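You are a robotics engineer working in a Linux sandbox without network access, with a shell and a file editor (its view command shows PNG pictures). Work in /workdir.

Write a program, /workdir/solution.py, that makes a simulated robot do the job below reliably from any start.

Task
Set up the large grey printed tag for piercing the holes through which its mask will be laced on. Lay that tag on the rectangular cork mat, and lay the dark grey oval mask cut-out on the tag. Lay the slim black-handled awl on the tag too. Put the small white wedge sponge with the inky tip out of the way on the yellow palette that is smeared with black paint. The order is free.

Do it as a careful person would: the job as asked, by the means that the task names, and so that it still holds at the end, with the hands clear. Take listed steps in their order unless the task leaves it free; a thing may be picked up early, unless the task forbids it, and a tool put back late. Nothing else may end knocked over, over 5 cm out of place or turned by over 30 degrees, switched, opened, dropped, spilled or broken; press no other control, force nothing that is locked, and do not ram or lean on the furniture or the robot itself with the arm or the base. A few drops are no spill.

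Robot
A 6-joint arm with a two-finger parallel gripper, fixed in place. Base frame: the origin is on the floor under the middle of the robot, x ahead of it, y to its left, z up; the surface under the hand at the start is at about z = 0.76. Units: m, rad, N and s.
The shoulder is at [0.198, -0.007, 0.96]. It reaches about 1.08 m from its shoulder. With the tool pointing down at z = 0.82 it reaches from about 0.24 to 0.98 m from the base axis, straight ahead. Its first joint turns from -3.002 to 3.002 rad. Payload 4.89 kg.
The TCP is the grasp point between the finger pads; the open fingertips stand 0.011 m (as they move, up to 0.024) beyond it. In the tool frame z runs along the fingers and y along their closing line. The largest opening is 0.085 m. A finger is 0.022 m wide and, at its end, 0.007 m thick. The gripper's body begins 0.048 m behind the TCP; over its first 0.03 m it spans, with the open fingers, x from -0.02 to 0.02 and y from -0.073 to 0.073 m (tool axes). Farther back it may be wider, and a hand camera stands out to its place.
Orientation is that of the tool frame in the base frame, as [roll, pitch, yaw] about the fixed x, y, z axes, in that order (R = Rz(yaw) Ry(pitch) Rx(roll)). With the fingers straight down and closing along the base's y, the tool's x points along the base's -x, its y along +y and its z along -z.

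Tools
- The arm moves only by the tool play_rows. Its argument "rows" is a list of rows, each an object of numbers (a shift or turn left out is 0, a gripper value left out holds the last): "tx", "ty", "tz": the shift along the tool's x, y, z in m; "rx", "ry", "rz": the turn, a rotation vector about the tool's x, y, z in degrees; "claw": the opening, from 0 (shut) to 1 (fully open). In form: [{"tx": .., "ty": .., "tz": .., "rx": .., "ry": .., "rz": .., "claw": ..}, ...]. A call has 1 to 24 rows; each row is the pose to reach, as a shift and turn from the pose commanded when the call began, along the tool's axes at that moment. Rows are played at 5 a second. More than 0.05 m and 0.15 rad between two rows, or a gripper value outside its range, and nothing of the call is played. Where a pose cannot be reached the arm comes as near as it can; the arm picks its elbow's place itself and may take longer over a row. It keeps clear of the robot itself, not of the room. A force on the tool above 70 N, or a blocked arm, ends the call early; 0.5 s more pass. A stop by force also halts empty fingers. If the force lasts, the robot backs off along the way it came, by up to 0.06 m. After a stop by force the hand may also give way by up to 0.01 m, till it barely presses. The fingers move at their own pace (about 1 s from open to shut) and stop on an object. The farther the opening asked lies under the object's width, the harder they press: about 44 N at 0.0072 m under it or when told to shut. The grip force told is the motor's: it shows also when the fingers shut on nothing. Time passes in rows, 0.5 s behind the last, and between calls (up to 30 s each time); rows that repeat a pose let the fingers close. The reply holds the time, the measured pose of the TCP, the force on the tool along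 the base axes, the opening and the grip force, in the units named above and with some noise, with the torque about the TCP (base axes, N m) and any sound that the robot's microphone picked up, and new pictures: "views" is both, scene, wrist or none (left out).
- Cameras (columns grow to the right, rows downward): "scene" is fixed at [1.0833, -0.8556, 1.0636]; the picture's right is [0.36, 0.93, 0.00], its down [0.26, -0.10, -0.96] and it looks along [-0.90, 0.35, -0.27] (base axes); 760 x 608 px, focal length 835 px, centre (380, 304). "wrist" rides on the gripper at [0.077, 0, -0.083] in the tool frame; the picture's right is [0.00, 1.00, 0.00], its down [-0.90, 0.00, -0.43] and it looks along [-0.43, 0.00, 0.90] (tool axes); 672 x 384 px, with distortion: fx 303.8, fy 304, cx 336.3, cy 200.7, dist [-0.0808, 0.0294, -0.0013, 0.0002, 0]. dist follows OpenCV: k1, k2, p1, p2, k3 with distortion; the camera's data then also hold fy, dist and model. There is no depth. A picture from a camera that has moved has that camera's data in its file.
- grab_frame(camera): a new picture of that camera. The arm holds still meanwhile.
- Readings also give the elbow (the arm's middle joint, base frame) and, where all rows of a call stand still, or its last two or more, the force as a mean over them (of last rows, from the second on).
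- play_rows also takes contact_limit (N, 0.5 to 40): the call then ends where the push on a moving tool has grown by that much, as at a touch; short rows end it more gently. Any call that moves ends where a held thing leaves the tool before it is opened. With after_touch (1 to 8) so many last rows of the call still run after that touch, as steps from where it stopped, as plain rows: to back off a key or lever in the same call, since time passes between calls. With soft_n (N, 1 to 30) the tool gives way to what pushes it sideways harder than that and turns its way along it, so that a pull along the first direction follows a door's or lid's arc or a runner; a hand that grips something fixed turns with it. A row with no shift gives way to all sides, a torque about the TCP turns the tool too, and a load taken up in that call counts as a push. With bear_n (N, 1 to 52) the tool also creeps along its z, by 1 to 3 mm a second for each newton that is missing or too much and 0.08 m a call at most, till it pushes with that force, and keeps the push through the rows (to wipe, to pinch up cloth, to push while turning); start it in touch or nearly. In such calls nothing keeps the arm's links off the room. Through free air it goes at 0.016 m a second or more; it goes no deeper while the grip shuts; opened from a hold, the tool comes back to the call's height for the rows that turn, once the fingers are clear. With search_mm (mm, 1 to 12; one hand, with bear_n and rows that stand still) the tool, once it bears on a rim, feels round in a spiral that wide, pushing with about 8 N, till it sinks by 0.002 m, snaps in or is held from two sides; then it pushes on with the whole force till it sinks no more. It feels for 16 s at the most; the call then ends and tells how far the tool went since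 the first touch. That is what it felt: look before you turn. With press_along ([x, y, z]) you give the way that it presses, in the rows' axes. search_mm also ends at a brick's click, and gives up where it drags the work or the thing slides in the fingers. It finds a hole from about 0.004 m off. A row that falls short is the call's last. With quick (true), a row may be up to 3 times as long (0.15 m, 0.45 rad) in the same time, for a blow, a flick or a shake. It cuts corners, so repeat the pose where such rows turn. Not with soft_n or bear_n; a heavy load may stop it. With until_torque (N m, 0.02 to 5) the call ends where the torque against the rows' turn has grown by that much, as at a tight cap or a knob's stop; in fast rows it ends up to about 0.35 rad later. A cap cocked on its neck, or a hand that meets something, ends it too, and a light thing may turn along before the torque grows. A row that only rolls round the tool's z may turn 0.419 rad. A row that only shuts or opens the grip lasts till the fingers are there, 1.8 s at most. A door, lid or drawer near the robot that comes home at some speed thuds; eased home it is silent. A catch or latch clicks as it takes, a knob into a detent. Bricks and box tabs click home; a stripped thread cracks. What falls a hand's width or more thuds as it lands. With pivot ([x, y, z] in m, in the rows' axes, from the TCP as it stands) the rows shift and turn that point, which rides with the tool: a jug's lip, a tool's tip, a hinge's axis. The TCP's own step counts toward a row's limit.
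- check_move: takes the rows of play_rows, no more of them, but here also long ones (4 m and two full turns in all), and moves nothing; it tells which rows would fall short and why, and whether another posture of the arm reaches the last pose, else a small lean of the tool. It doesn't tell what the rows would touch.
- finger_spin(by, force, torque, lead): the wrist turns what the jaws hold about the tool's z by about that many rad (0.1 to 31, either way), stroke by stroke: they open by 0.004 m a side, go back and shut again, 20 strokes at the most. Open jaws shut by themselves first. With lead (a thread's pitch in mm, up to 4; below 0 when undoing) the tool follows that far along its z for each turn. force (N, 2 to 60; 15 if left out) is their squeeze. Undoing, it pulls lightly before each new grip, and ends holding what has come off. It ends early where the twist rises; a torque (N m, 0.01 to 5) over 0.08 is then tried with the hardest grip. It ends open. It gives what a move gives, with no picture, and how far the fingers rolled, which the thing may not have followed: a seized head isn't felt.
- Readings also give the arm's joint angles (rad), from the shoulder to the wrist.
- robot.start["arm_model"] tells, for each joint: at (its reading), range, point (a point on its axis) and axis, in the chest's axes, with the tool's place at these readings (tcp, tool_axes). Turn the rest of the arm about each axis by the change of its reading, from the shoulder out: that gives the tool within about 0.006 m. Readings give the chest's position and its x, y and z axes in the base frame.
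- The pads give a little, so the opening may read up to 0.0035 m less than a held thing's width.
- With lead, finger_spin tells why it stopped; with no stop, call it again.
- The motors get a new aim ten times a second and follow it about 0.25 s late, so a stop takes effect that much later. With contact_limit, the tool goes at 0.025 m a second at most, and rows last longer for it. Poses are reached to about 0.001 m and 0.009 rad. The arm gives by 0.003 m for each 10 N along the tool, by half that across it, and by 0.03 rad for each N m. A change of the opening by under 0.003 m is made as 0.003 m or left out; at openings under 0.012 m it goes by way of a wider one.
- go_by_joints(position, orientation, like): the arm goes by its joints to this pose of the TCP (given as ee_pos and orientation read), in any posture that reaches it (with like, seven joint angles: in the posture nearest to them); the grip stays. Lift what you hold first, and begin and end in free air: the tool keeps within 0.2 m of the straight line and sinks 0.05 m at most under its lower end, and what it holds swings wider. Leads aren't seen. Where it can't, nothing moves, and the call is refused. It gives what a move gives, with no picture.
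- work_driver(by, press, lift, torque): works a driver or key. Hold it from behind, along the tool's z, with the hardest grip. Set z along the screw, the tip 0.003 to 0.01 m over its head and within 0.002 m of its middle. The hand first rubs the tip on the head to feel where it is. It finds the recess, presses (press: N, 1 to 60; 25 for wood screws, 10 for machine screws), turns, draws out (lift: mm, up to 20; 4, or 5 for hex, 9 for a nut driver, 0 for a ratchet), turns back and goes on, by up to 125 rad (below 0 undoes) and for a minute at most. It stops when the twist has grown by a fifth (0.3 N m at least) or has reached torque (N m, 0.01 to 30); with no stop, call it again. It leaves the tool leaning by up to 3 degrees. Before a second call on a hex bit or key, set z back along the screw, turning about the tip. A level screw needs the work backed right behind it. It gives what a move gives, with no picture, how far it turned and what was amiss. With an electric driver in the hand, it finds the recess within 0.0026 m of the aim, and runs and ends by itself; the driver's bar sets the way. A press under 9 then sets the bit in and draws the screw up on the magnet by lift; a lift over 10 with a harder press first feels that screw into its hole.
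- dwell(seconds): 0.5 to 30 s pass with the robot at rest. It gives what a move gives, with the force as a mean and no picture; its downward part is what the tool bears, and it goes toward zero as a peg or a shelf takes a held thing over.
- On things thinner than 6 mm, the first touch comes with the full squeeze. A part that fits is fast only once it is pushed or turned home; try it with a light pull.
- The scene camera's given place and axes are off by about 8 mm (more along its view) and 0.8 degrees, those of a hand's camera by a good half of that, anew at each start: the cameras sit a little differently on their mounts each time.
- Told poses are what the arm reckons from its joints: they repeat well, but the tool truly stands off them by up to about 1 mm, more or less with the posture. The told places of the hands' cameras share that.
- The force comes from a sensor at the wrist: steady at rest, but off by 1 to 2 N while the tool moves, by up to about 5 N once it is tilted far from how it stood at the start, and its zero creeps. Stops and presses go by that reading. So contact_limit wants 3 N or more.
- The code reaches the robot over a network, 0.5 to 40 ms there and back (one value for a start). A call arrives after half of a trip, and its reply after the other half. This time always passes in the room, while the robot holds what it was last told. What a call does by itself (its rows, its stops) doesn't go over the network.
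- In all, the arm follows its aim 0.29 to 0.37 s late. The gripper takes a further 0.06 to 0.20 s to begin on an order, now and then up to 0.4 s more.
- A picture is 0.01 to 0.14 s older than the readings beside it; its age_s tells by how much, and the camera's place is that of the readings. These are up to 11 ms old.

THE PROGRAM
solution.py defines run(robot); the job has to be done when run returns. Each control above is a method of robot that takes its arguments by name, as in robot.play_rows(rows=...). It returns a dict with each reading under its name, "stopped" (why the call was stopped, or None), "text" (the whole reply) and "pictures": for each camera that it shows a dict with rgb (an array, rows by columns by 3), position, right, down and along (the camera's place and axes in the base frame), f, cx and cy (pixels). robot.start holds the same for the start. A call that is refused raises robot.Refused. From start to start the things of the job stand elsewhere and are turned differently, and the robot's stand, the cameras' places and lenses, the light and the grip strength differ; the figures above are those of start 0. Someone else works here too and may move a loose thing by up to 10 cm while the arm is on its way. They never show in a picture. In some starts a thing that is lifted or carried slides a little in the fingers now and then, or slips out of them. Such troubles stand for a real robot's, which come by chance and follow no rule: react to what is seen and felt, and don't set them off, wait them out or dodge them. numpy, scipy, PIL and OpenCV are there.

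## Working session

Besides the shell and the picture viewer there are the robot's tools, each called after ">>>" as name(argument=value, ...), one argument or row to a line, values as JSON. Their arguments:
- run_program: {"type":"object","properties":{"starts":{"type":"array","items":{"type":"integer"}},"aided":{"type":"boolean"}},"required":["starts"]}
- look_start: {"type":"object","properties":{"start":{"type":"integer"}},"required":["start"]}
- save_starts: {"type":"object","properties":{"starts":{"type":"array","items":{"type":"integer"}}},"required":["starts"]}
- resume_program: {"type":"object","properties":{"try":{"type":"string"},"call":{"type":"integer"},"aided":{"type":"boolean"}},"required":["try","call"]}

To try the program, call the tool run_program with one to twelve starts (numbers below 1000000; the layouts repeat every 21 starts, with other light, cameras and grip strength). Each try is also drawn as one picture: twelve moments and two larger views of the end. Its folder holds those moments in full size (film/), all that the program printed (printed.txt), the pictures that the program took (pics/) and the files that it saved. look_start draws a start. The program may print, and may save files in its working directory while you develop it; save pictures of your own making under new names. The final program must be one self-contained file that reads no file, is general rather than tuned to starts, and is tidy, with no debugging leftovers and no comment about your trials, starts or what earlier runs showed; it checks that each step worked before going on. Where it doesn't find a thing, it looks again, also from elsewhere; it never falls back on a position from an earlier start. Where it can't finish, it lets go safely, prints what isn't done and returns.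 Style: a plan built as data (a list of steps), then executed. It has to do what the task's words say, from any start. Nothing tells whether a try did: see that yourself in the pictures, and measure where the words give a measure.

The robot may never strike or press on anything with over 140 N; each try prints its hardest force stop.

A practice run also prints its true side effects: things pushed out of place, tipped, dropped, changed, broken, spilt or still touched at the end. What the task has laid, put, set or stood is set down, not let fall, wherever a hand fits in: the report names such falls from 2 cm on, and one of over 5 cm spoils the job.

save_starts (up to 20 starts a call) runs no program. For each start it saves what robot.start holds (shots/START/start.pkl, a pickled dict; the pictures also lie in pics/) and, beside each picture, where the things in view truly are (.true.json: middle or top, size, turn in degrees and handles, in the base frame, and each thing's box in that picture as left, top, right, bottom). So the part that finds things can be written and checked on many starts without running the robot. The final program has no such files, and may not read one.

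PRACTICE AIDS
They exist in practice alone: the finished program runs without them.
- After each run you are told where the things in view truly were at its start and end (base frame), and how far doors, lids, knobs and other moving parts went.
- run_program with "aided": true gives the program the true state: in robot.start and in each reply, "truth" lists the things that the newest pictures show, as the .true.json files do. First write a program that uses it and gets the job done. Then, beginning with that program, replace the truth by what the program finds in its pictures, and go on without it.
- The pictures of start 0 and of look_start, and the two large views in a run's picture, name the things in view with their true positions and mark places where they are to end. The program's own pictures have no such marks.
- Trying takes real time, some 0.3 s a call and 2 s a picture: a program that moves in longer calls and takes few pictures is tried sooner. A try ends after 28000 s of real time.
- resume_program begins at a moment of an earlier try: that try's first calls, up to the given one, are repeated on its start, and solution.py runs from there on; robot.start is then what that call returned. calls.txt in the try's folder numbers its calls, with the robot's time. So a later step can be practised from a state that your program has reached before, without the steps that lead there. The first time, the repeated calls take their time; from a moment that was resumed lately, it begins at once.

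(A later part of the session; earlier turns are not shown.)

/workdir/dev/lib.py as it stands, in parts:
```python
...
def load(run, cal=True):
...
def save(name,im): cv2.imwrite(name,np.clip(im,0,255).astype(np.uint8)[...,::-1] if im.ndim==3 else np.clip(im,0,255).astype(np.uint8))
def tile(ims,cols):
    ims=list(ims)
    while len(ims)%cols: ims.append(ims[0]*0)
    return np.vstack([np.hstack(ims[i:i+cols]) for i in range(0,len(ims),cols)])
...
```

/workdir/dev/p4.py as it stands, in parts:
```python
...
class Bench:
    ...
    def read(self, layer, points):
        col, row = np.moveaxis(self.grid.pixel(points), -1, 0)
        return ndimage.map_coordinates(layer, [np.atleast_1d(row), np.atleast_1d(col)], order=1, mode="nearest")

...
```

View /tmp/a.png

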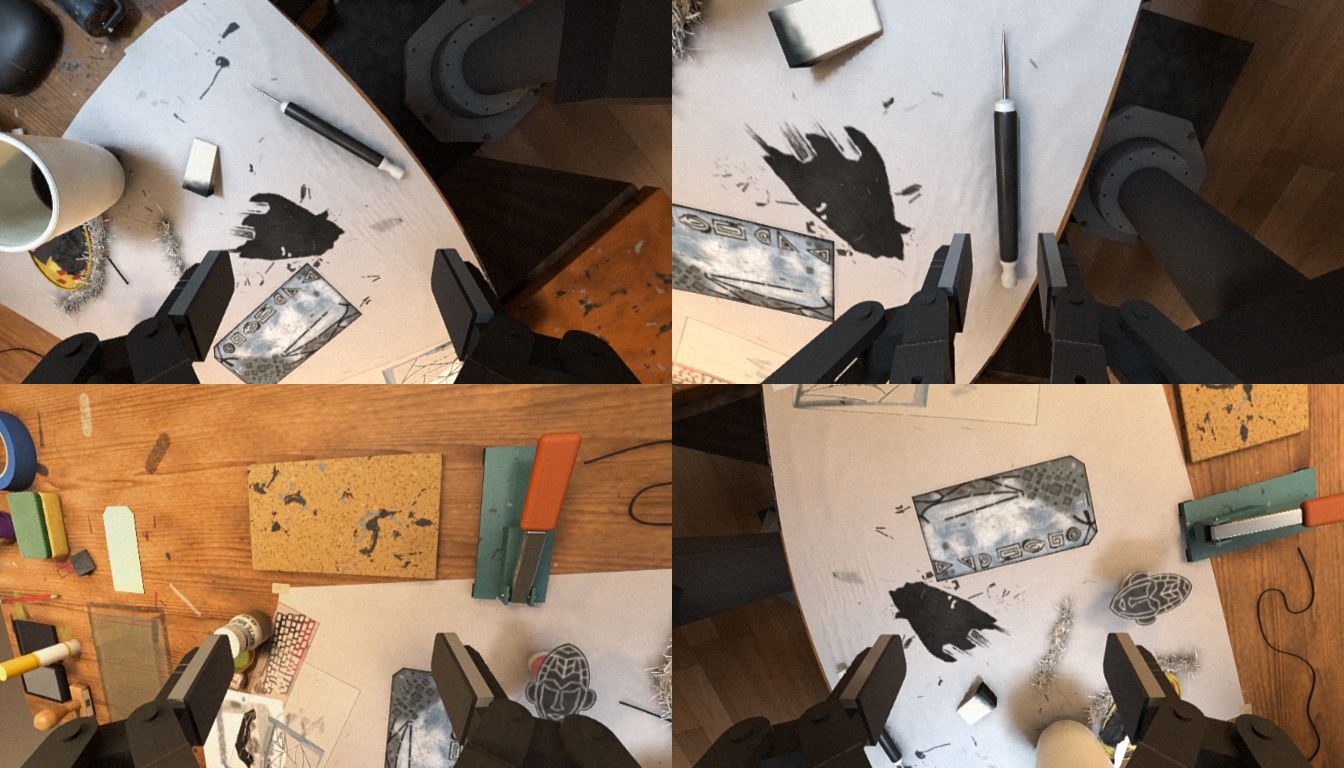

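>>> run_program(
  starts=[210,211,212,213,214,215,216,217,218,219,220,221],
  aided=false,
)

```text
start 210: the program ran to its end; ended at 419 s after 147 calls; force stops 0; side effects: none; picture: runs/048_start210/film.png
truly, at the start (base frame, m): printed tag middle [0.42, -0.517, 0.761], turned -137.0 degrees; cork piercing mat top [0.665, -0.615, 0.768], turned -135.0 degrees; mask cut-out middle [0.424, -0.665, 0.804], turned -135.0 degrees; awl middle [0.159, -0.488, 0.767], turned 4.0 degrees; wedge sponge middle [0.23, -0.588, 0.767]; paint palette middle [0.3, -0.761, 0.765], turned -135.0 degrees; painted sheet middle [0.537, -0.284, 0.76], its own corners [[0.517, -0.165, 0.76], [0.418, -0.264, 0.76], [0.558, -0.404, 0.761], [0.657, -0.305, 0.76]], 100% lying open; gel plate middle [0.735, -0.212, 0.766], turned -135.0 degrees; leaf stencil middle [0.52, -0.366, 0.761], its own corners [[0.53, -0.233, 0.761], [0.413, -0.285, 0.761], [0.509, -0.499, 0.76], [0.626, -0.447, 0.761]], 100% lying open; rubber stamp middle [0.778, -0.071, 0.799], turned -45.0 degrees; elastic offcut middle [0.607, -0.367, 0.761]; small glue bottle middle [0.639, -0.368, 0.768], turned -66.0 degrees; glue stick cap middle [0.849, -0.141, 0.84], turned -135.0 degrees; lid middle [0.648, -0.454, 0.818], turned 15.0 degrees; shallow paint pot middle [0.645, -0.405, 0.768], turned -135.0 degrees; glue stick middle [0.849, -0.141, 0.803], turned -135.0 degrees
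truly, at the end (base frame, m): printed tag middle [0.667, -0.62, 0.769], turned -43.0 degrees; cork piercing mat top [0.665, -0.615, 0.768], turned -135.0 degrees; mask cut-out middle [0.672, -0.633, 0.77], turned 152.0 degrees; awl middle [0.652, -0.593, 0.776], turned 47.0 degrees; wedge sponge middle [0.293, -0.751, 0.775]; paint palette middle [0.3, -0.761, 0.765], turned -135.0 degrees; lid middle [0.648, -0.454, 0.818], turned 15.0 degrees; cork piercing mat middle [0.665, -0.615, 0.764], turned -135.0 degrees; medium jar middle [0.648, -0.454, 0.79], turned 15.0 degrees; punch lever middle [0.55, -0.733, 0.826], turned to -0.0 degrees (shut 0.0, open 24.0); brick stencil middle [0.598, -0.444, 0.76], its own corners [[0.597, -0.37, 0.76], [0.546, -0.391, 0.76], [0.598, -0.519, 0.76], [0.649, -0.498, 0.76]], 100% lying open; shallow paint pot middle [0.645, -0.405, 0.768], turned -135.0 degrees; punch pin middle [0.514, -0.698, 0.787], slid to -0.0 (shut 0.0, open 0.006); small glue bottle middle [0.639, -0.368, 0.768], turned -66.0 degrees; lever punch middle [0.543, -0.727, 0.782], turned -135.0 degrees; leaf stencil middle [0.52, -0.366, 0.761], its own corners [[0.53, -0.233, 0.761], [0.413, -0.285, 0.761], [0.509, -0.499, 0.76], [0.626, -0.447, 0.761]], 100% lying open
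truly, parts that move: rubber roller turns from 0 (shut) to 360 (open) degrees: -0 at the start, -0 to -0 on the way, -0 at the end; punch pin slides from 0 (shut) to 6 (open) mm: -0 at the start, -0 to -0 on the way, -0 at the end; punch lever turns from 0 (shut) to 24 (open) degrees: -0 at the start, -0 to -0 on the way, -0 at the end; binder clip handle turns from 0 (shut) to 32 (open) degrees: -0 at the start, -0 to -0 on the way, -0 at the end

start 211: the program ran to its end; ended at 487 s after 165 calls; force stops 0; side effects: none; picture: runs/048_start211/film.png
truly, at the start (base frame, m): printed tag middle [0.42, -0.517, 0.761], turned -137.0 degrees; cork piercing mat top [0.665, -0.615, 0.768], turned -135.0 degrees; mask cut-out middle [0.424, -0.665, 0.804], turned -135.0 degrees; awl middle [0.177, -0.501, 0.767], turned -168.0 degrees; wedge sponge middle [0.23, -0.588, 0.767]; paint palette middle [0.3, -0.761, 0.765], turned -135.0 degrees; leaf stencil middle [0.52, -0.366, 0.761], its own corners [[0.53, -0.233, 0.761], [0.413, -0.285, 0.761], [0.509, -0.499, 0.76], [0.626, -0.447, 0.761]], 100% lying open; short eyelash yarn middle [0.327, -0.628, 0.761]; painted sheet middle [0.537, -0.284, 0.76], its own corners [[0.517, -0.165, 0.76], [0.418, -0.264, 0.76], [0.558, -0.404, 0.761], [0.657, -0.305, 0.76]], 100% lying open; thread spool middle [0.424, -0.665, 0.782], turned -135.0 degrees; brick stencil middle [0.598, -0.444, 0.76], its own corners [[0.597, -0.37, 0.76], [0.546, -0.391, 0.76], [0.598, -0.519, 0.76], [0.649, -0.498, 0.76]], 100% lying open; elastic offcut middle [0.607, -0.367, 0.761]; coffee mug middle [0.223, -0.712, 0.81], turned -127.0 degrees; lid middle [0.648, -0.454, 0.818], turned 15.0 degrees; cord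 offcut middle [0.339, -0.701, 0.761]; small glue bottle middle [0.639, -0.368, 0.768], turned -66.0 degrees
truly, at the end (base frame, m): printed tag middle [0.666, -0.619, 0.769], turned -45.0 degrees; cork piercing mat top [0.665, -0.615, 0.768], turned -135.0 degrees; mask cut-out middle [0.671, -0.634, 0.77], turned 135.0 degrees; awl middle [0.652, -0.592, 0.776], turned 46.0 degrees; wedge sponge middle [0.294, -0.752, 0.775]; paint palette middle [0.3, -0.761, 0.765], turned -135.0 degrees; punch lever middle [0.55, -0.733, 0.826], turned to -0.0 degrees (shut 0.0, open 24.0); cork piercing mat middle [0.665, -0.615, 0.764], turned -135.0 degrees; punch pin middle [0.514, -0.698, 0.787], slid to -0.0 (shut 0.0, open 0.006); lever punch middle [0.543, -0.727, 0.782], turned -135.0 degrees; lid middle [0.648, -0.454, 0.818], turned 15.0 degrees; thread spool middle [0.423, -0.663, 0.782], turned -135.0 degrees; medium jar middle [0.648, -0.454, 0.79], turned 15.0 degrees; brick stencil middle [0.598, -0.444, 0.76], its own corners [[0.597, -0.37, 0.76], [0.546, -0.391, 0.76], [0.598, -0.519, 0.76], [0.649, -0.498, 0.76]], 100% lying open; shallow paint pot middle [0.645, -0.405, 0.768], turned -135.0 degrees; black lacing cord middle [0.456, -0.873, 0.761]
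truly, parts that move: rubber roller turns from 0 (shut) to 360 (open) degrees: -0 at the start, -0 to -0 on the way, -0 at the end; punch lever turns from 0 (shut) to 24 (open) degrees: -0 at the start, -0 to -0 on the way, -0 at the end; punch pin slides from 0 (shut) to 6 (open) mm: -0 at the start, -0 to -0 on the way, -0 at the end; binder clip handle turns from 0 (shut) to 32 (open) degrees: -0 at the start, -0 to -0 on the way, -0 at the end

start 212: the program ran to its end; ended at 416 s after 148 calls; force stops 0; side effects: none; picture: runs/048_start212/film.png
truly, at the start (base frame, m): printed tag middle [0.491, -0.517, 0.761], turned -137.0 degrees; cork piercing mat top [0.736, -0.615, 0.768], turned -135.0 degrees; mask cut-out middle [0.495, -0.665, 0.804], turned -135.0 degrees; awl middle [0.27, -0.519, 0.767], turned 65.0 degrees; wedge sponge middle [0.301, -0.588, 0.767]; paint palette middle [0.371, -0.761, 0.765], turned -135.0 degrees; coffee mug middle [0.293, -0.712, 0.81], turned -127.0 degrees; short eyelash yarn middle [0.398, -0.628, 0.761]; cord offcut middle [0.41, -0.701, 0.761]; rubber roller middle [0.144, -0.679, 0.777], turned to -0.0 degrees (shut 0.0, open 360.0); thread spool middle [0.495, -0.665, 0.782], turned -135.0 degrees; ink roller middle [0.112, -0.647, 0.77], turned -135.0 degrees; long eyelash yarn middle [0.408, -0.733, 0.761]; plastic spatula middle [0.309, -0.765, 0.764], turned -135.0 degrees; computer mouse middle [0.177, -0.76, 0.773], turned -135.0 degrees; plastic card middle [0.363, -0.788, 0.767], turned -135.0 degrees
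truly, at the end (base frame, m): printed tag middle [0.738, -0.626, 0.769], turned -49.0 degrees; cork piercing mat top [0.737, -0.615, 0.768], turned -135.0 degrees; mask cut-out middle [0.743, -0.641, 0.77], turned 161.0 degrees; awl middle [0.727, -0.597, 0.776], turned 40.0 degrees; wedge sponge middle [0.372, -0.752, 0.775]; paint palette middle [0.371, -0.761, 0.765], turned -135.0 degrees; lid middle [0.718, -0.454, 0.818], turned 15.0 degrees; cork piercing mat middle [0.737, -0.615, 0.764], turned -135.0 degrees; punch lever middle [0.62, -0.733, 0.826], turned to -0.0 degrees (shut 0.0, open 24.0); medium jar middle [0.718, -0.454, 0.79], turned 15.0 degrees; lever punch middle [0.614, -0.727, 0.782], turned -135.0 degrees; brick stencil middle [0.668, -0.444, 0.76], its own corners [[0.668, -0.37, 0.76], [0.617, -0.391, 0.76], [0.669, -0.519, 0.76], [0.72, -0.498, 0.76]], 100% lying open; shallow paint pot middle [0.716, -0.405, 0.768], turned -135.0 degrees; thread spool middle [0.492, -0.662, 0.782], turned -135.0 degrees; small glue bottle middle [0.709, -0.368, 0.768], turned -66.0 degrees; leaf stencil middle [0.59, -0.366, 0.761], its own corners [[0.6, -0.233, 0.761], [0.484, -0.285, 0.761], [0.58, -0.499, 0.76], [0.697, -0.447, 0.761]], 100% lying open
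truly, parts that move: rubber roller turns from 0 (shut) to 360 (open) degrees: -0 at the start, -0 to -0 on the way, -0 at the end; punch lever turns from 0 (shut) to 24 (open) degrees: -0 at the start, -0 to -0 on the way, -0 at the end; binder clip handle turns from 0 (shut) to 32 (open) degrees: -0 at the start, -0 to -0 on the way, -0 at the end

start 213: the program ran to its end; ended at 423 s after 149 calls; force stops 0; side effects: none; picture: runs/048_start213/film.png
truly, at the start (base frame, m): printed tag middle [0.42, -0.517, 0.761], turned -137.0 degrees; cork piercing mat top [0.665, -0.615, 0.768], turned -135.0 degrees; mask cut-out middle [0.424, -0.665, 0.804], turned -135.0 degrees; awl middle [0.161, -0.486, 0.767], turned 72.0 degrees; wedge sponge middle [0.23, -0.588, 0.767]; paint palette middle [0.3, -0.761, 0.765], turned -135.0 degrees; ink roller middle [0.041, -0.647, 0.77], turned -135.0 degrees; rubber roller middle [0.073, -0.679, 0.777], turned to -0.0 degrees (shut 0.0, open 360.0); coffee mug middle [0.223, -0.712, 0.81], turned -127.0 degrees; computer mouse middle [0.106, -0.76, 0.773], turned -135.0 degrees; short eyelash yarn middle [0.327, -0.628, 0.761]; plastic spatula middle [0.238, -0.765, 0.764], turned -135.0 degrees; plastic cup middle [0.183, -0.821, 0.797], turned -135.0 degrees; cord offcut middle [0.339, -0.701, 0.761]
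truly, at the end (base frame, m): printed tag middle [0.667, -0.619, 0.769], turned -44.0 degrees; cork piercing mat top [0.665, -0.616, 0.768], turned -135.0 degrees; mask cut-out middle [0.672, -0.634, 0.77], turned 136.0 degrees; awl middle [0.652, -0.591, 0.776], turned 46.0 degrees; wedge sponge middle [0.301, -0.752, 0.775]; paint palette middle [0.3, -0.761, 0.765], turned -135.0 degrees; punch lever middle [0.55, -0.733, 0.826], turned to -0.0 degrees (shut 0.0, open 24.0); cork piercing mat middle [0.665, -0.616, 0.764], turned -135.0 degrees; punch pin middle [0.514, -0.698, 0.787], slid to 0.0 (shut 0.0, open 0.006); lever punch middle [0.543, -0.727, 0.782], turned -135.0 degrees; lid middle [0.648, -0.454, 0.818], turned 15.0 degrees; thread spool middle [0.422, -0.662, 0.782], turned -135.0 degrees; medium jar middle [0.648, -0.454, 0.79], turned 15.0 degrees; brick stencil middle [0.598, -0.444, 0.76], its own corners [[0.597, -0.37, 0.76], [0.546, -0.391, 0.76], [0.598, -0.519, 0.76], [0.649, -0.498, 0.76]], 100% lying open; shallow paint pot middle [0.645, -0.405, 0.768], turned -135.0 degrees; black lacing cord middle [0.456, -0.873, 0.761]
truly, parts that move: rubber roller turns from 0 (shut) to 360 (open) degrees: -0 at the start, -0 to -0 on the way, -0 at the end; punch pin slides from 0 (shut) to 6 (open) mm: -0 at the start, -0 to -0 on the way, 0 at the end; binder clip handle turns from 0 (shut) to 32 (open) degrees: -0 at the start, -0 to -0 on the way, -0 at the end; punch lever turns from 0 (shut) to 24 (open) degrees: -0 at the start, -0 to -0 on the way, -0 at the end

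start 214: the program ran to its end; ended at 445 s after 153 calls; force stops 0; side effects: none; picture: runs/048_start214/film.png
truly, at the start (base frame, m): printed tag middle [0.42, -0.517, 0.761], turned -137.0 degrees; cork piercing mat top [0.665, -0.615, 0.768], turned -135.0 degrees; mask cut-out middle [0.424, -0.665, 0.804], turned -135.0 degrees; awl middle [0.151, -0.5, 0.767], turned -118.0 degrees; wedge sponge middle [0.23, -0.588, 0.767]; paint palette middle [0.3, -0.761, 0.765], turned -135.0 degrees; painted sheet middle [0.537, -0.284, 0.76], its own corners [[0.517, -0.165, 0.76], [0.418, -0.264, 0.76], [0.558, -0.404, 0.761], [0.657, -0.305, 0.76]], 100% lying open; leaf stencil middle [0.52, -0.366, 0.761], its own corners [[0.53, -0.233, 0.761], [0.413, -0.285, 0.761], [0.509, -0.499, 0.76], [0.626, -0.447, 0.761]], 100% lying open; small glue bottle middle [0.639, -0.368, 0.768], turned -66.0 degrees; lid middle [0.648, -0.454, 0.818], turned 15.0 degrees; brick stencil middle [0.598, -0.444, 0.76], its own corners [[0.597, -0.37, 0.76], [0.546, -0.391, 0.76], [0.598, -0.519, 0.76], [0.649, -0.498, 0.76]], 100% lying open; shallow paint pot middle [0.645, -0.405, 0.768], turned -135.0 degrees; medium jar middle [0.648, -0.454, 0.79], turned 15.0 degrees; gel plate middle [0.735, -0.212, 0.766], turned -135.0 degrees
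truly, at the end (base frame, m): printed tag middle [0.665, -0.621, 0.769], turned -45.0 degrees; cork piercing mat top [0.665, -0.616, 0.768], turned -135.0 degrees; mask cut-out middle [0.669, -0.637, 0.77], turned 135.0 degrees; awl middle [0.638, -0.606, 0.776], turned -135.0 degrees; wedge sponge middle [0.304, -0.751, 0.775]; paint palette middle [0.3, -0.761, 0.765], turned -135.0 degrees; punch lever middle [0.55, -0.733, 0.826], turned to -0.0 degrees (shut 0.0, open 24.0); cork piercing mat middle [0.665, -0.616, 0.764], turned -135.0 degrees; punch pin middle [0.514, -0.698, 0.787], slid to -0.0 (shut 0.0, open 0.006); lever punch middle [0.543, -0.727, 0.782], turned -135.0 degrees; lid middle [0.648, -0.454, 0.818], turned 15.0 degrees; thread spool middle [0.422, -0.663, 0.782], turned -135.0 degrees; medium jar middle [0.648, -0.454, 0.79], turned 15.0 degrees; brick stencil middle [0.598, -0.444, 0.76], its own corners [[0.597, -0.37, 0.76], [0.546, -0.391, 0.76], [0.598, -0.519, 0.76], [0.649, -0.498, 0.76]], 100% lying open; shallow paint pot middle [0.645, -0.405, 0.768], turned -135.0 degrees; black lacing cord middle [0.456, -0.873, 0.761]
truly, parts that move: rubber roller turns from 0 (shut) to 360 (open) degrees: -0 at the start, -0 to -0 on the way, -0 at the end; punch pin slides from 0 (shut) to 6 (open) mm: -0 at the start, -0 to -0 on the way, -0 at the end; punch lever turns from 0 (shut) to 24 (open) degrees: -0 at the start, -0 to -0 on the way, -0 at the end; binder clip handle turns from 0 (shut) to 32 (open) degrees: -0 at the start, -0 to -0 on the way, -0 at the end

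start 215: the program ran to its end; ended at 416 s after 152 calls; force stops 0; side effects: none; picture: runs/048_start215/film.png
truly, at the start (base frame, m): printed tag middle [0.42, -0.517, 0.761], turned -137.0 degrees; cork piercing mat top [0.665, -0.615, 0.768], turned -135.0 degrees; mask cut-out middle [0.424, -0.665, 0.804], turned -135.0 degrees; awl middle [0.121, -0.589, 0.767], turned -69.0 degrees; wedge sponge middle [0.23, -0.588, 0.767]; paint palette middle [0.3, -0.761, 0.765], turned -135.0 degrees; marker pen middle [-0.03, -0.903, 0.769], turned 35.0 degrees; ink roller middle [0.041, -0.647, 0.77], turned -135.0 degrees; rubber roller middle [0.073, -0.679, 0.777], turned to -0.0 degrees (shut 0.0, open 360.0); marker pen cap middle [-0.001, -0.943, 0.769], turned 35.0 degrees; computer mouse middle [0.106, -0.76, 0.773], turned -135.0 degrees; paint rag middle [-0.187, -1.05, 0.761], its own corners [[-0.197, -0.939, 0.761], [-0.292, -1.078, 0.764], [-0.177, -1.162, 0.764], [-0.078, -1.026, 0.761]], 100% lying open; cup of creamer middle [0.099, -0.933, 0.788], turned -135.0 degrees; plastic cup middle [0.183, -0.821, 0.797], turned -135.0 degrees; art brush middle [-0.072, -1.088, 0.765], turned -135.0 degrees
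truly, at the end (base frame, m): printed tag middle [0.668, -0.62, 0.769], turned -43.0 degrees; cork piercing mat top [0.665, -0.616, 0.768], turned -135.0 degrees; mask cut-out middle [0.673, -0.633, 0.77], turned 153.0 degrees; awl middle [0.652, -0.591, 0.776], turned 47.0 degrees; wedge sponge middle [0.296, -0.751, 0.775]; paint palette middle [0.3, -0.761, 0.765], turned -135.0 degrees; lid middle [0.648, -0.454, 0.818], turned 15.0 degrees; cork piercing mat middle [0.665, -0.616, 0.764], turned -135.0 degrees; medium jar middle [0.648, -0.454, 0.79], turned 15.0 degrees; punch lever middle [0.55, -0.733, 0.826], turned to -0.0 degrees (shut 0.0, open 24.0); brick stencil middle [0.598, -0.444, 0.76], its own corners [[0.597, -0.37, 0.76], [0.546, -0.391, 0.76], [0.598, -0.519, 0.76], [0.649, -0.498, 0.76]], 100% lying open; shallow paint pot middle [0.645, -0.405, 0.768], turned -135.0 degrees; punch pin middle [0.514, -0.698, 0.787], slid to -0.0 (shut 0.0, open 0.006); small glue bottle middle [0.639, -0.368, 0.768], turned -66.0 degrees; lever punch middle [0.543, -0.727, 0.782], turned -135.0 degrees; leaf stencil middle [0.52, -0.366, 0.761], its own corners [[0.53, -0.233, 0.761], [0.413, -0.285, 0.761], [0.509, -0.499, 0.76], [0.626, -0.447, 0.761]], 100% lying open
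truly, parts that move: rubber roller turns from 0 (shut) to 360 (open) degrees: -0 at the start, -0 to -0 on the way, -0 at the end; punch pin slides from 0 (shut) to 6 (open) mm: -0 at the start, -0 to -0 on the way, -0 at the end; binder clip handle turns from 0 (shut) to 32 (open) degrees: -0 at the start, -0 to -0 on the way, -0 at the end; punch lever turns from 0 (shut) to 24 (open) degrees: -0 at the start, -0 to -0 on the way, -0 at the end

start 216: the program ran to its end; ended at 460 s after 162 calls; force stops 0; side effects: medium jar tipped; medium jar was pushed out of place; picture: runs/048_start216/film.png
truly, at the start (base frame, m): printed tag middle [0.455, -0.482, 0.761], turned -137.0 degrees; cork piercing mat top [0.7, -0.58, 0.768], turned -135.0 degrees; mask cut-out middle [0.46, -0.629, 0.804], turned -135.0 degrees; awl middle [0.196, -0.468, 0.767], turned 33.0 degrees; wedge sponge middle [0.265, -0.553, 0.767]; paint palette middle [0.336, -0.725, 0.765], turned -135.0 degrees; coffee mug middle [0.258, -0.677, 0.81], turned -127.0 degrees; short eyelash yarn middle [0.362, -0.593, 0.761]; thread spool middle [0.46, -0.629, 0.782], turned -135.0 degrees; cord offcut middle [0.374, -0.666, 0.761]; long eyelash yarn middle [0.373, -0.697, 0.761]; rubber roller middle [0.109, -0.643, 0.777], turned to -0.0 degrees (shut 0.0, open 360.0); plastic spatula middle [0.274, -0.73, 0.764], turned -135.0 degrees; plastic card middle [0.328, -0.752, 0.767], turned -135.0 degrees; punch pin middle [0.55, -0.662, 0.787], slid to -0.0 (shut 0.0, open 0.006); leaf stencil middle [0.555, -0.331, 0.761], its own corners [[0.565, -0.197, 0.761], [0.448, -0.25, 0.761], [0.545, -0.464, 0.76], [0.661, -0.412, 0.761]], 100% lying open
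truly, at the end (base frame, m): printed tag middle [0.702, -0.583, 0.769], turned -44.0 degrees; cork piercing mat top [0.7, -0.58, 0.768], turned -135.0 degrees; mask cut-out middle [0.706, -0.597, 0.77], turned 135.0 degrees; awl middle [0.685, -0.556, 0.776], turned 47.0 degrees; wedge sponge middle [0.337, -0.716, 0.775]; paint palette middle [0.336, -0.725, 0.765], turned -135.0 degrees; medium jar middle [0.727, -0.438, 0.781], turned 116.0 degrees; cork piercing mat middle [0.7, -0.58, 0.764], turned -135.0 degrees; lid middle [0.751, -0.426, 0.781], turned 116.0 degrees; punch lever middle [0.585, -0.698, 0.826], turned to -0.0 degrees (shut 0.0, open 24.0); brick stencil middle [0.633, -0.409, 0.76], its own corners [[0.633, -0.335, 0.76], [0.582, -0.355, 0.76], [0.633, -0.483, 0.76], [0.684, -0.463, 0.76]], 100% lying open; shallow paint pot middle [0.68, -0.37, 0.768], turned -135.0 degrees; punch pin middle [0.55, -0.662, 0.787], slid to -0.0 (shut 0.0, open 0.006); small glue bottle middle [0.674, -0.332, 0.768], turned -66.0 degrees; lever punch middle [0.579, -0.691, 0.782], turned -135.0 degrees; blank tag middle [0.895, -0.329, 0.761], turned -135.0 degrees
truly, parts that move: rubber roller turns from 0 (shut) to 360 (open) degrees: -0 at the start, -0 to -0 on the way, -0 at the end; punch pin slides from 0 (shut) to 6 (open) mm: -0 at the start, -0 to -0 on the way, -0 at the end; punch lever turns from 0 (shut) to 24 (open) degrees: -0 at the start, -0 to -0 on the way, -0 at the end

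start 217: the program ran to its end; ended at 642 s after 225 calls; force stops 0; side effects: none; picture: runs/048_start217/film.png
truly, at the start (base frame, m): printed tag middle [0.42, -0.517, 0.761], turned -137.0 degrees; cork piercing mat top [0.665, -0.615, 0.768], turned -135.0 degrees; mask cut-out middle [0.424, -0.665, 0.804], turned -135.0 degrees; awl middle [0.189, -0.462, 0.767], turned -121.0 degrees; wedge sponge middle [0.23, -0.588, 0.767]; paint palette middle [0.3, -0.761, 0.765], turned -135.0 degrees; ink roller middle [0.041, -0.647, 0.77], turned -135.0 degrees; rubber roller middle [0.073, -0.679, 0.777], turned to -0.0 degrees (shut 0.0, open 360.0); coffee mug middle [0.223, -0.712, 0.81], turned -127.0 degrees; short eyelash yarn middle [0.327, -0.628, 0.761]; computer mouse middle [0.106, -0.76, 0.773], turned -135.0 degrees; plastic spatula middle [0.238, -0.765, 0.764], turned -135.0 degrees; cord offcut middle [0.339, -0.701, 0.761]; plastic cup middle [0.183, -0.821, 0.797], turned -135.0 degrees; long eyelash yarn middle [0.338, -0.733, 0.761]
truly, at the end (base frame, m): printed tag middle [0.667, -0.622, 0.769], turned -48.0 degrees; cork piercing mat top [0.666, -0.615, 0.768], turned -135.0 degrees; mask cut-out middle [0.685, -0.625, 0.77], turned -62.0 degrees; awl middle [0.655, -0.594, 0.776], turned 42.0 degrees; wedge sponge middle [0.301, -0.751, 0.775]; paint palette middle [0.3, -0.761, 0.765], turned -135.0 degrees; punch lever middle [0.55, -0.733, 0.826], turned to -0.0 degrees (shut 0.0, open 24.0); cork piercing mat middle [0.666, -0.615, 0.764], turned -135.0 degrees; punch pin middle [0.514, -0.698, 0.787], slid to -0.0 (shut 0.0, open 0.006); lever punch middle [0.543, -0.727, 0.782], turned -135.0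 degrees; lid middle [0.648, -0.454, 0.818], turned 15.0 degrees; thread spool middle [0.422, -0.662, 0.782], turned -135.0 degrees; medium jar middle [0.648, -0.454, 0.79], turned 15.0 degrees; brick stencil middle [0.598, -0.444, 0.76], its own corners [[0.597, -0.37, 0.76], [0.546, -0.391, 0.76], [0.598, -0.519, 0.76], [0.649, -0.498, 0.76]], 100% lying open; shallow paint pot middle [0.645, -0.405, 0.768], turned -135.0 degrees; black lacing cord middle [0.456, -0.873, 0.761]
truly, parts that move: rubber roller turns from 0 (shut) to 360 (open) degrees: -0 at the start, -0 to -0 on the way, -0 at the end; binder clip handle turns from 0 (shut) to 32 (open) degrees: -0 at the start, -0 to -0 on the way, -0 at the end; punch lever turns from 0 (shut) to 24 (open) degrees: -0 at the start, -0 to -0 on the way, -0 at the end; punch pin slides from 0 (shut) to 6 (open) mm: -0 at the start, -0 to -0 on the way, -0 at the end

start 218: the program ran to its end; ended at 475 s after 165 calls; force stops 0; side effects: none; picture: runs/048_start218/film.png
truly, at the start (base frame, m): printed tag middle [0.491, -0.517, 0.761], turned -137.0 degrees; cork piercing mat top [0.736, -0.615, 0.768], turned -135.0 degrees; mask cut-out middle [0.495, -0.665, 0.804], turned -135.0 degrees; awl middle [0.257, -0.443, 0.767], turned 60.0 degrees; wedge sponge middle [0.301, -0.588, 0.767]; paint palette middle [0.371, -0.761, 0.765], turned -135.0 degrees; ink roller middle [0.112, -0.647, 0.77], turned -135.0 degrees; rubber roller middle [0.144, -0.679, 0.777], turned to -0.0 degrees (shut 0.0, open 360.0); computer mouse middle [0.177, -0.76, 0.773], turned -135.0 degrees; coffee mug middle [0.293, -0.712, 0.81], turned -127.0 degrees; plastic cup middle [0.253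, -0.821, 0.797], turned -135.0 degrees; plastic spatula middle [0.309, -0.765, 0.764], turned -135.0 degrees; marker pen middle [0.041, -0.903, 0.769], turned 35.0 degrees; short eyelash yarn middle [0.398, -0.628, 0.761]
truly, at the end (base frame, m): printed tag middle [0.737, -0.615, 0.769], turned -46.0 degrees; cork piercing mat top [0.736, -0.616, 0.768], turned -135.0 degrees; mask cut-out middle [0.751, -0.62, 0.77], turned -60.0 degrees; awl middle [0.723, -0.586, 0.776], turned 45.0 degrees; wedge sponge middle [0.374, -0.752, 0.775]; paint palette middle [0.371, -0.761, 0.765], turned -135.0 degrees; lid middle [0.718, -0.454, 0.818], turned 15.0 degrees; cork piercing mat middle [0.736, -0.616, 0.764], turned -135.0 degrees; punch lever middle [0.62, -0.733, 0.826], turned to -0.0 degrees (shut 0.0, open 24.0); medium jar middle [0.718, -0.454, 0.79], turned 15.0 degrees; lever punch middle [0.614, -0.727, 0.782], turned -135.0 degrees; brick stencil middle [0.668, -0.444, 0.76], its own corners [[0.668, -0.37, 0.76], [0.617, -0.391, 0.76], [0.669, -0.519, 0.76], [0.72, -0.498, 0.76]], 100% lying open; shallow paint pot middle [0.716, -0.405, 0.768], turned -135.0 degrees; thread spool middle [0.493, -0.662, 0.782], turned -135.0 degrees; small glue bottle middle [0.709, -0.368, 0.768], turned -66.0 degrees; leaf stencil middle [0.59, -0.366, 0.761], its own corners [[0.6, -0.233, 0.761], [0.484, -0.285, 0.761], [0.58, -0.499, 0.76], [0.697, -0.447, 0.761]], 100% lying open
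truly, parts that move: rubber roller turns from 0 (shut) to 360 (open) degrees: -0 at the start, -0 to -0 on the way, -0 at the end; binder clip handle turns from 0 (shut) to 32 (open) degrees: -0 at the start, -0 to -0 on the way, -0 at the end; punch lever turns from 0 (shut) to 24 (open) degrees: -0 at the start, -0 to -0 on the way, -0 at the end

start 219: the program ran to its end; ended at 469 s after 163 calls; force stops 0; side effects: none; picture: runs/048_start219/film.png
truly, at the start (base frame, m): printed tag middle [0.526, -0.482, 0.761], turned -137.0 degrees; cork piercing mat top [0.771, -0.58, 0.768], turned -135.0 degrees; mask cut-out middle [0.53, -0.629, 0.804], turned -135.0 degrees; awl middle [0.36, -0.45, 0.767], turned 112.0 degrees; wedge sponge middle [0.336, -0.553, 0.767]; paint palette middle [0.406, -0.726, 0.765], turned -135.0 degrees; ink roller middle [0.147, -0.612, 0.77], turned -135.0 degrees; rubber roller middle [0.179, -0.644, 0.777], turned to -0.0 degrees (shut 0.0, open 360.0); coffee mug middle [0.329, -0.677, 0.81], turned -127.0 degrees; computer mouse middle [0.212, -0.725, 0.773], turned -135.0 degrees; short eyelash yarn middle [0.433, -0.593, 0.761]; plastic spatula middle [0.344, -0.73, 0.764], turned -135.0 degrees; plastic cup middle [0.289, -0.786, 0.797], turned -135.0 degrees
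truly, at the end (base frame, m): printed tag middle [0.773, -0.583, 0.769], turned -44.0 degrees; cork piercing mat top [0.771, -0.58, 0.768], turned -135.0 degrees; mask cut-out middle [0.786, -0.589, 0.77], turned -58.0 degrees; awl middle [0.759, -0.555, 0.776], turned 46.0 degrees; wedge sponge middle [0.409, -0.716, 0.775]; paint palette middle [0.406, -0.726, 0.765], turned -135.0 degrees; cork piercing mat middle [0.771, -0.58, 0.764], turned -135.0 degrees; lid middle [0.754, -0.419, 0.818], turned 15.0 degrees; punch lever middle [0.656, -0.698, 0.826], turned to -0.0 degrees (shut 0.0, open 24.0); medium jar middle [0.754, -0.419, 0.79], turned 15.0 degrees; punch pin middle [0.62, -0.663, 0.787], slid to -0.0 (shut 0.0, open 0.006); lever punch middle [0.649, -0.692, 0.782], turned -135.0 degrees; brick stencil middle [0.704, -0.409, 0.76], its own corners [[0.703, -0.335, 0.76], [0.652, -0.355, 0.76], [0.704, -0.483, 0.76], [0.755, -0.463, 0.76]], 100% lying open; shallow paint pot middle [0.751, -0.37, 0.768], turned -135.0 degrees; thread spool middle [0.528, -0.627, 0.782], turned -135.0 degrees; small glue bottle middle [0.745, -0.332, 0.768], turned -66.0 degrees
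truly, parts that move: rubber roller turns from 0 (shut) to 360 (open) degrees: -0 at the start, -0 to -0 on the way, -0 at the end; punch lever turns from 0 (shut) to 24 (open) degrees: -0 at the start, -0 to -0 on the way, -0 at the end; punch pin slides from 0 (shut) to 6 (open) mm: -0 at the start, -0 to -0 on the way, -0 at the end; binder clip handle turns from 0 (shut) to 32 (open) degrees: -0 at the start, -0 to -0 on the way, -0 at the end

start 220: the program ran to its end; ended at 469 s after 163 calls; force stops 0; side effects: none; picture: runs/048_start220/film.png
truly, at the start (base frame, m): printed tag middle [0.455, -0.482, 0.761], turned -137.0 degrees; cork piercing mat top [0.7, -0.58, 0.768], turned -135.0 degrees; mask cut-out middle [0.46, -0.629, 0.804], turned -135.0 degrees; awl middle [0.212, -0.438, 0.767], turned -101.0 degrees; wedge sponge middle [0.265, -0.553, 0.767]; paint palette middle [0.336, -0.725, 0.765], turned -135.0 degrees; painted sheet middle [0.573, -0.249, 0.76], its own corners [[0.552, -0.129, 0.76], [0.453, -0.228, 0.76], [0.593, -0.368, 0.761], [0.692, -0.269, 0.76]], 100% lying open; leaf stencil middle [0.555, -0.331, 0.761], its own corners [[0.565, -0.197, 0.761], [0.448, -0.25, 0.761], [0.545, -0.464, 0.76], [0.661, -0.412, 0.761]], 100% lying open; elastic offcut middle [0.642, -0.332, 0.761]; small glue bottle middle [0.674, -0.332, 0.768], turned -66.0 degrees; lid middle [0.683, -0.419, 0.818], turned 15.0 degrees; shallow paint pot middle [0.68, -0.37, 0.768], turned -135.0 degrees; medium jar middle [0.683, -0.419, 0.79], turned 15.0 degrees; brick stencil middle [0.633, -0.409, 0.76], its own corners [[0.633, -0.335, 0.76], [0.582, -0.355, 0.76], [0.633, -0.483, 0.76], [0.684, -0.463, 0.76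]], 100% lying open; gel plate middle [0.771, -0.177, 0.766], turned -135.0 degrees; glue stick cap middle [0.884, -0.106, 0.84], turned -135.0 degrees
truly, at the end (base frame, m): printed tag middle [0.703, -0.581, 0.769], turned -46.0 degrees; cork piercing mat top [0.7, -0.58, 0.768], turned -135.0 degrees; mask cut-out middle [0.716, -0.587, 0.77], turned -60.0 degrees; awl middle [0.69, -0.553, 0.776], turned 45.0 degrees; wedge sponge middle [0.338, -0.717, 0.775]; paint palette middle [0.336, -0.725, 0.765], turned -135.0 degrees; lid middle [0.683, -0.419, 0.818], turned 15.0 degrees; cork piercing mat middle [0.7, -0.58, 0.764], turned -135.0 degrees; medium jar middle [0.683, -0.419, 0.79], turned 15.0 degrees; punch lever middle [0.585, -0.698, 0.826], turned to -0.0 degrees (shut 0.0, open 24.0); brick stencil middle [0.633, -0.409, 0.76], its own corners [[0.633, -0.335, 0.76], [0.582, -0.355, 0.76], [0.633, -0.483, 0.76], [0.684, -0.463, 0.76]], 100% lying open; shallow paint pot middle [0.68, -0.37, 0.768], turned -135.0 degrees; punch pin middle [0.55, -0.662, 0.787], slid to -0.0 (shut 0.0, open 0.006); small glue bottle middle [0.674, -0.332, 0.768], turned -66.0 degrees; lever punch middle [0.579, -0.691, 0.782], turned -135.0 degrees; blank tag middle [0.895, -0.329, 0.761], turned -135.0 degrees
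truly, parts that move: rubber roller turns from 0 (shut) to 360 (open) degrees: -0 at the start, -0 to -0 on the way, -0 at the end; punch lever turns from 0 (shut) to 24 (open) degrees: -0 at the start, -0 to -0 on the way, -0 at the end; binder clip handle turns from 0 (shut) to 32 (open) degrees: -0 at the start, -0 to -0 on the way, -0 at the end; punch pin slides from 0 (shut) to 6 (open) mm: -0 at the start, -0 to -0 on the way, -0 at the end

start 221: the program ran to its end; ended at 444 s after 152 calls; force stops 0; side effects: none; picture: runs/048_start221/film.png
truly, at the start (base frame, m): printed tag middle [0.526, -0.552, 0.761], turned -137.0 degrees; cork piercing mat top [0.771, -0.651, 0.768], turned -135.0 degrees; mask cut-out middle [0.53, -0.7, 0.804], turned -135.0 degrees; awl middle [0.287, -0.574, 0.767], turned -116.0 degrees; wedge sponge middle [0.336, -0.624, 0.767]; paint palette middle [0.406, -0.796, 0.765], turned -135.0 degrees; ink roller middle [0.147, -0.682, 0.77], turned -135.0 degrees; rubber roller middle [0.179, -0.714, 0.777], turned to -0.0 degrees (shut 0.0, open 360.0); coffee mug middle [0.329, -0.747, 0.81], turned -127.0 degrees; short eyelash yarn middle [0.433, -0.664, 0.761]; computer mouse middle [0.212, -0.796, 0.773], turned -135.0 degrees; cord offcut middle [0.445, -0.736, 0.761]
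truly, at the end (base frame, m): printed tag middle [0.775, -0.653, 0.769], turned -44.0 degrees; cork piercing mat top [0.771, -0.651, 0.768], turned -135.0 degrees; mask cut-out middle [0.792, -0.659, 0.77], turned -74.0 degrees; awl middle [0.747, -0.64, 0.776], turned -134.0 degrees; wedge sponge middle [0.402, -0.787, 0.775]; paint palette middle [0.406, -0.796, 0.765], turned -135.0 degrees; lid middle [0.754, -0.49, 0.818], turned 15.0 degrees; cork piercing mat middle [0.771, -0.651, 0.764], turned -135.0 degrees; punch lever middle [0.656, -0.769, 0.826], turned to -0.0 degrees (shut 0.0, open 24.0); medium jar middle [0.754, -0.49, 0.79], turned 15.0 degrees; lever punch middle [0.649, -0.762, 0.782], turned -135.0 degrees; brick stencil middle [0.704, -0.48, 0.76], its own corners [[0.703, -0.405, 0.76], [0.652, -0.426, 0.76], [0.704, -0.554, 0.76], [0.755, -0.533, 0.76]], 100% lying open; shallow paint pot middle [0.751, -0.441, 0.768], turned -135.0 degrees; thread spool middle [0.528, -0.698, 0.782], turned -135.0 degrees; small glue bottle middle [0.745, -0.403, 0.768], turned -66.0 degrees; leaf stencil middle [0.626, -0.401, 0.761], its own corners [[0.636, -0.268, 0.761], [0.519, -0.32, 0.761], [0.615, -0.535, 0.76], [0.732, -0.482, 0.761]], 100% lying open
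truly, parts that move: rubber roller turns from 0 (shut) to 360 (open) degrees: -0 at the start, -0 to -0 on the way, -0 at the end; punch lever turns from 0 (shut) to 24 (open) degrees: -0 at the start, -0 to -0 on the way, -0 at the end; binder clip handle turns from 0 (shut) to 32 (open) degrees: -0 at the start, -0 to -0 on the way, -0 at the end
```

```bash
cd /workdir; cp solution.py final_048.py.bak; ls runs | tail -13; cat runs/048*/printed.txt | head; ls runs/048_start216/pics | grep png | tr '\n' ' '; awk '{printf "%s:%s:%s ", $1,$2,substr($4,1,4)}' runs/048_start216/calls.txt
```

```text
047_start182
048_start210
048_start211
048_start212
048_start213
048_start214
048_start215
048_start216
048_start217
048_start218
048_start219
048_start220
048_start221
000_scene.png 000_wrist.png 003_wrist.png 006_wrist.png 008_wrist.png 010_wrist.png 013_wrist.png 015_wrist.png 018_wrist.png 020_wrist.png 022_wrist.png 025_wrist.png 027_wrist.png 029_wrist.png 032_wrist.png 034_wrist.png 037_wrist.png 039_wrist.png 041_wrist.png 044_wrist.png 053_wrist.png 056_wrist.png 059_wrist.png 062_wrist.png 073_wrist.png 075_wrist.png 078_wrist.png 088_wrist.png 091_wrist.png 098_wrist.png 107_wrist.png 110_wrist.png 112_wrist.png 114_wrist.png 121_wrist.png 130_wrist.png 133_wrist.png 135_wrist.png 143_wrist.png 151_wrist.png 154_wrist.png 160_wrist.png 167_wrist.png 170_wrist.png 172_wrist.png 174_wrist.png 182_wrist.png 189_wrist.png 191_wrist.png 1:1.6:play 2:4.9:play 3:4.9:grab 4:6.8:play 5:6.8:grab 6:8.7:play 7:8.7:grab 8:10.6:play 9:10.6:grab 10:12.5:play 11:12.5:grab 12:14.4:play 13:14.4:grab 14:18.4:play 15:18.4:grab 16:20.9:play 17:20.9:grab 18:23.2:play 19:23.2:grab 20:25.7:play 21:25.7:grab 22:28.0:play 23:28.0:grab 24:30.5:play 25:30.5:grab 26:34.5:play 27:34.5:grab 28:37.0:play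 29:37.0:grab 30:39.5:play 31:39.5:grab 32:41.8:play 33:41.8:grab 34:44.4:play 35:44.4:grab 36:46.9:play 37:46.9:grab 38:62.0:play 39:63.3:play 40:66.7:play 41:67.8:play 42:102.3:play 43:102.3:grab 44:110.5:play 45:110.5:grab 46:121.3:play 47:121.3:grab 48:140.3:play 49:140.3:grab 50:141.8:play 51:143.7:play 52:146.2:play 53:148.7:play 54:151.2:play 55:152.0:play 56:153.1:play 57:156.6:play 58:156.6:grab 59:163.3:play 60:163.3:grab 61:182.1:play 62:182.1:grab 63:183.6:play 64:185.5:play 65:188.0:play 66:190.5:play 67:193.0:play 68:193.8:play 69:194.9:play 70:198.4:play 71:198.4:grab 72:206.8:play 73:206.8:grab 74:208.1:play 75:211.2:play 76:214.8:play 77:216.1:play 78:221.0:play 79:221.0:grab 80:222.2:play 81:224.0:play 82:225.7:play 83:231.1:play 84:232.8:play 85:234.1:play 86:238.4:play 87:238.4:grab 88:253.7:play 89:253.7:grab 90:256.6:play 91:256.6:grab 92:265.1:play 93:265.1:grab 94:266.4:play 95:269.5:play 96:271.6:play 97:272.9:play 98:278.1:play 99:278.1:grab 100:279.2:play 101:281.2:play 102:282.9:play 103:288.0:play 104:289.3:play 105:295.4:play 106:296.7:play 107:296.7:grab 108:311.8:play 109:311.8:grab 110:325.2:play 111:325.2:grab 112:326.5:play 113:328.4:play 114:330.3:play 115:331.5:play 116:337.2:play 117:338.2:play 118:338.2:grab 119:339.4:play 120:341.0:play 121:342.5:play 122:344.2:play 123:345.2:play 124:348.8:play 125:348.8:grab 126:378.0:play 127:378.0:grab 128:379.3:play 129:381.4:play 130:383.1:play 131:384.3:play 132:386.0:play 133:386.0:grab 134:387.1:play 135:388.8:play 136:390.3:play 137:391.9:play 138:393.0:play 139:396.5:play 140:396.5:grab 141:411.9:play 142:411.9:grab 143:415.4:play 144:415.4:grab 145:424.1:play 146:424.1:grab 147:425.4:play 148:427.5:play 149:429.6:play 150:430.9:play 151:436.9:play 152:438.8:play 153:438.8:grab 154:439.9:play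 155:441.6:play 156:443.2:play 157:444.9:play 158:446.0:play 159:447.7:play 160:447.7:grab 161:459.6:play 162:459.6:grab 
```

View /workdir/runs/048_start216/film.png

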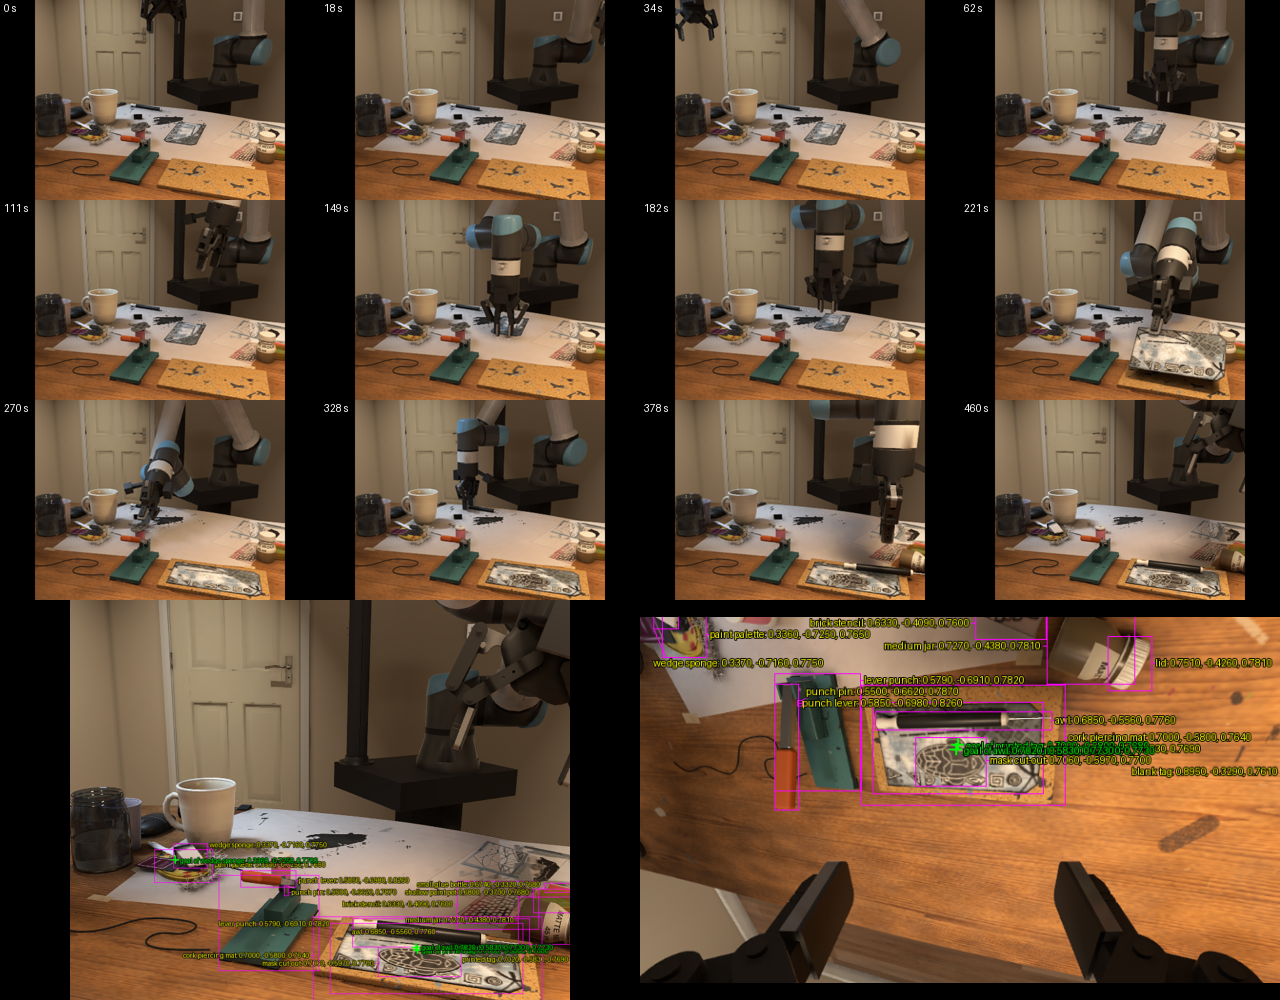

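```bash
cd /workdir; head -c 700 runs/048_start216/pics/003_wrist.json; echo; cat > /tmp/d.py <<'E'
exec(open('/workdir/dev/lib.py').read())
import json
def pics(run):
    out=[]
    for f in sorted(glob.glob(run+'/pics/*_wrist.png'))[1:]:
        j=json.load(open(f[:-3]+'json')); j['rgb']=cv2.imread(f)[...,::-1]; j['file']=f[-13:-10]; out.append(j)
    return out
if __name__=='__main__':
    P=pics('/workdir/runs/048_start216')
    ims=[p['rgb'] for p in P if p['file'] in ('130','135','143','151','154','121')]
    save('/tmp/a.png',tile(ims,2))
E
python3 /tmp/d.py
```

```text
{"position": [0.0207, -0.3961, 1.1211], "right": [0.1001, 0.995, -0.0014], "down": [0.971, -0.0973, 0.2184], "along": [0.2172, -0.0233, -0.9758], "f": 303.8, "cx": 336.3, "cy": 200.7, "fy": 304.0, "dist": [-0.0808, 0.0294, -0.0013, 0.0002, 0], "model": "radial", "age_s": 0.112}
```

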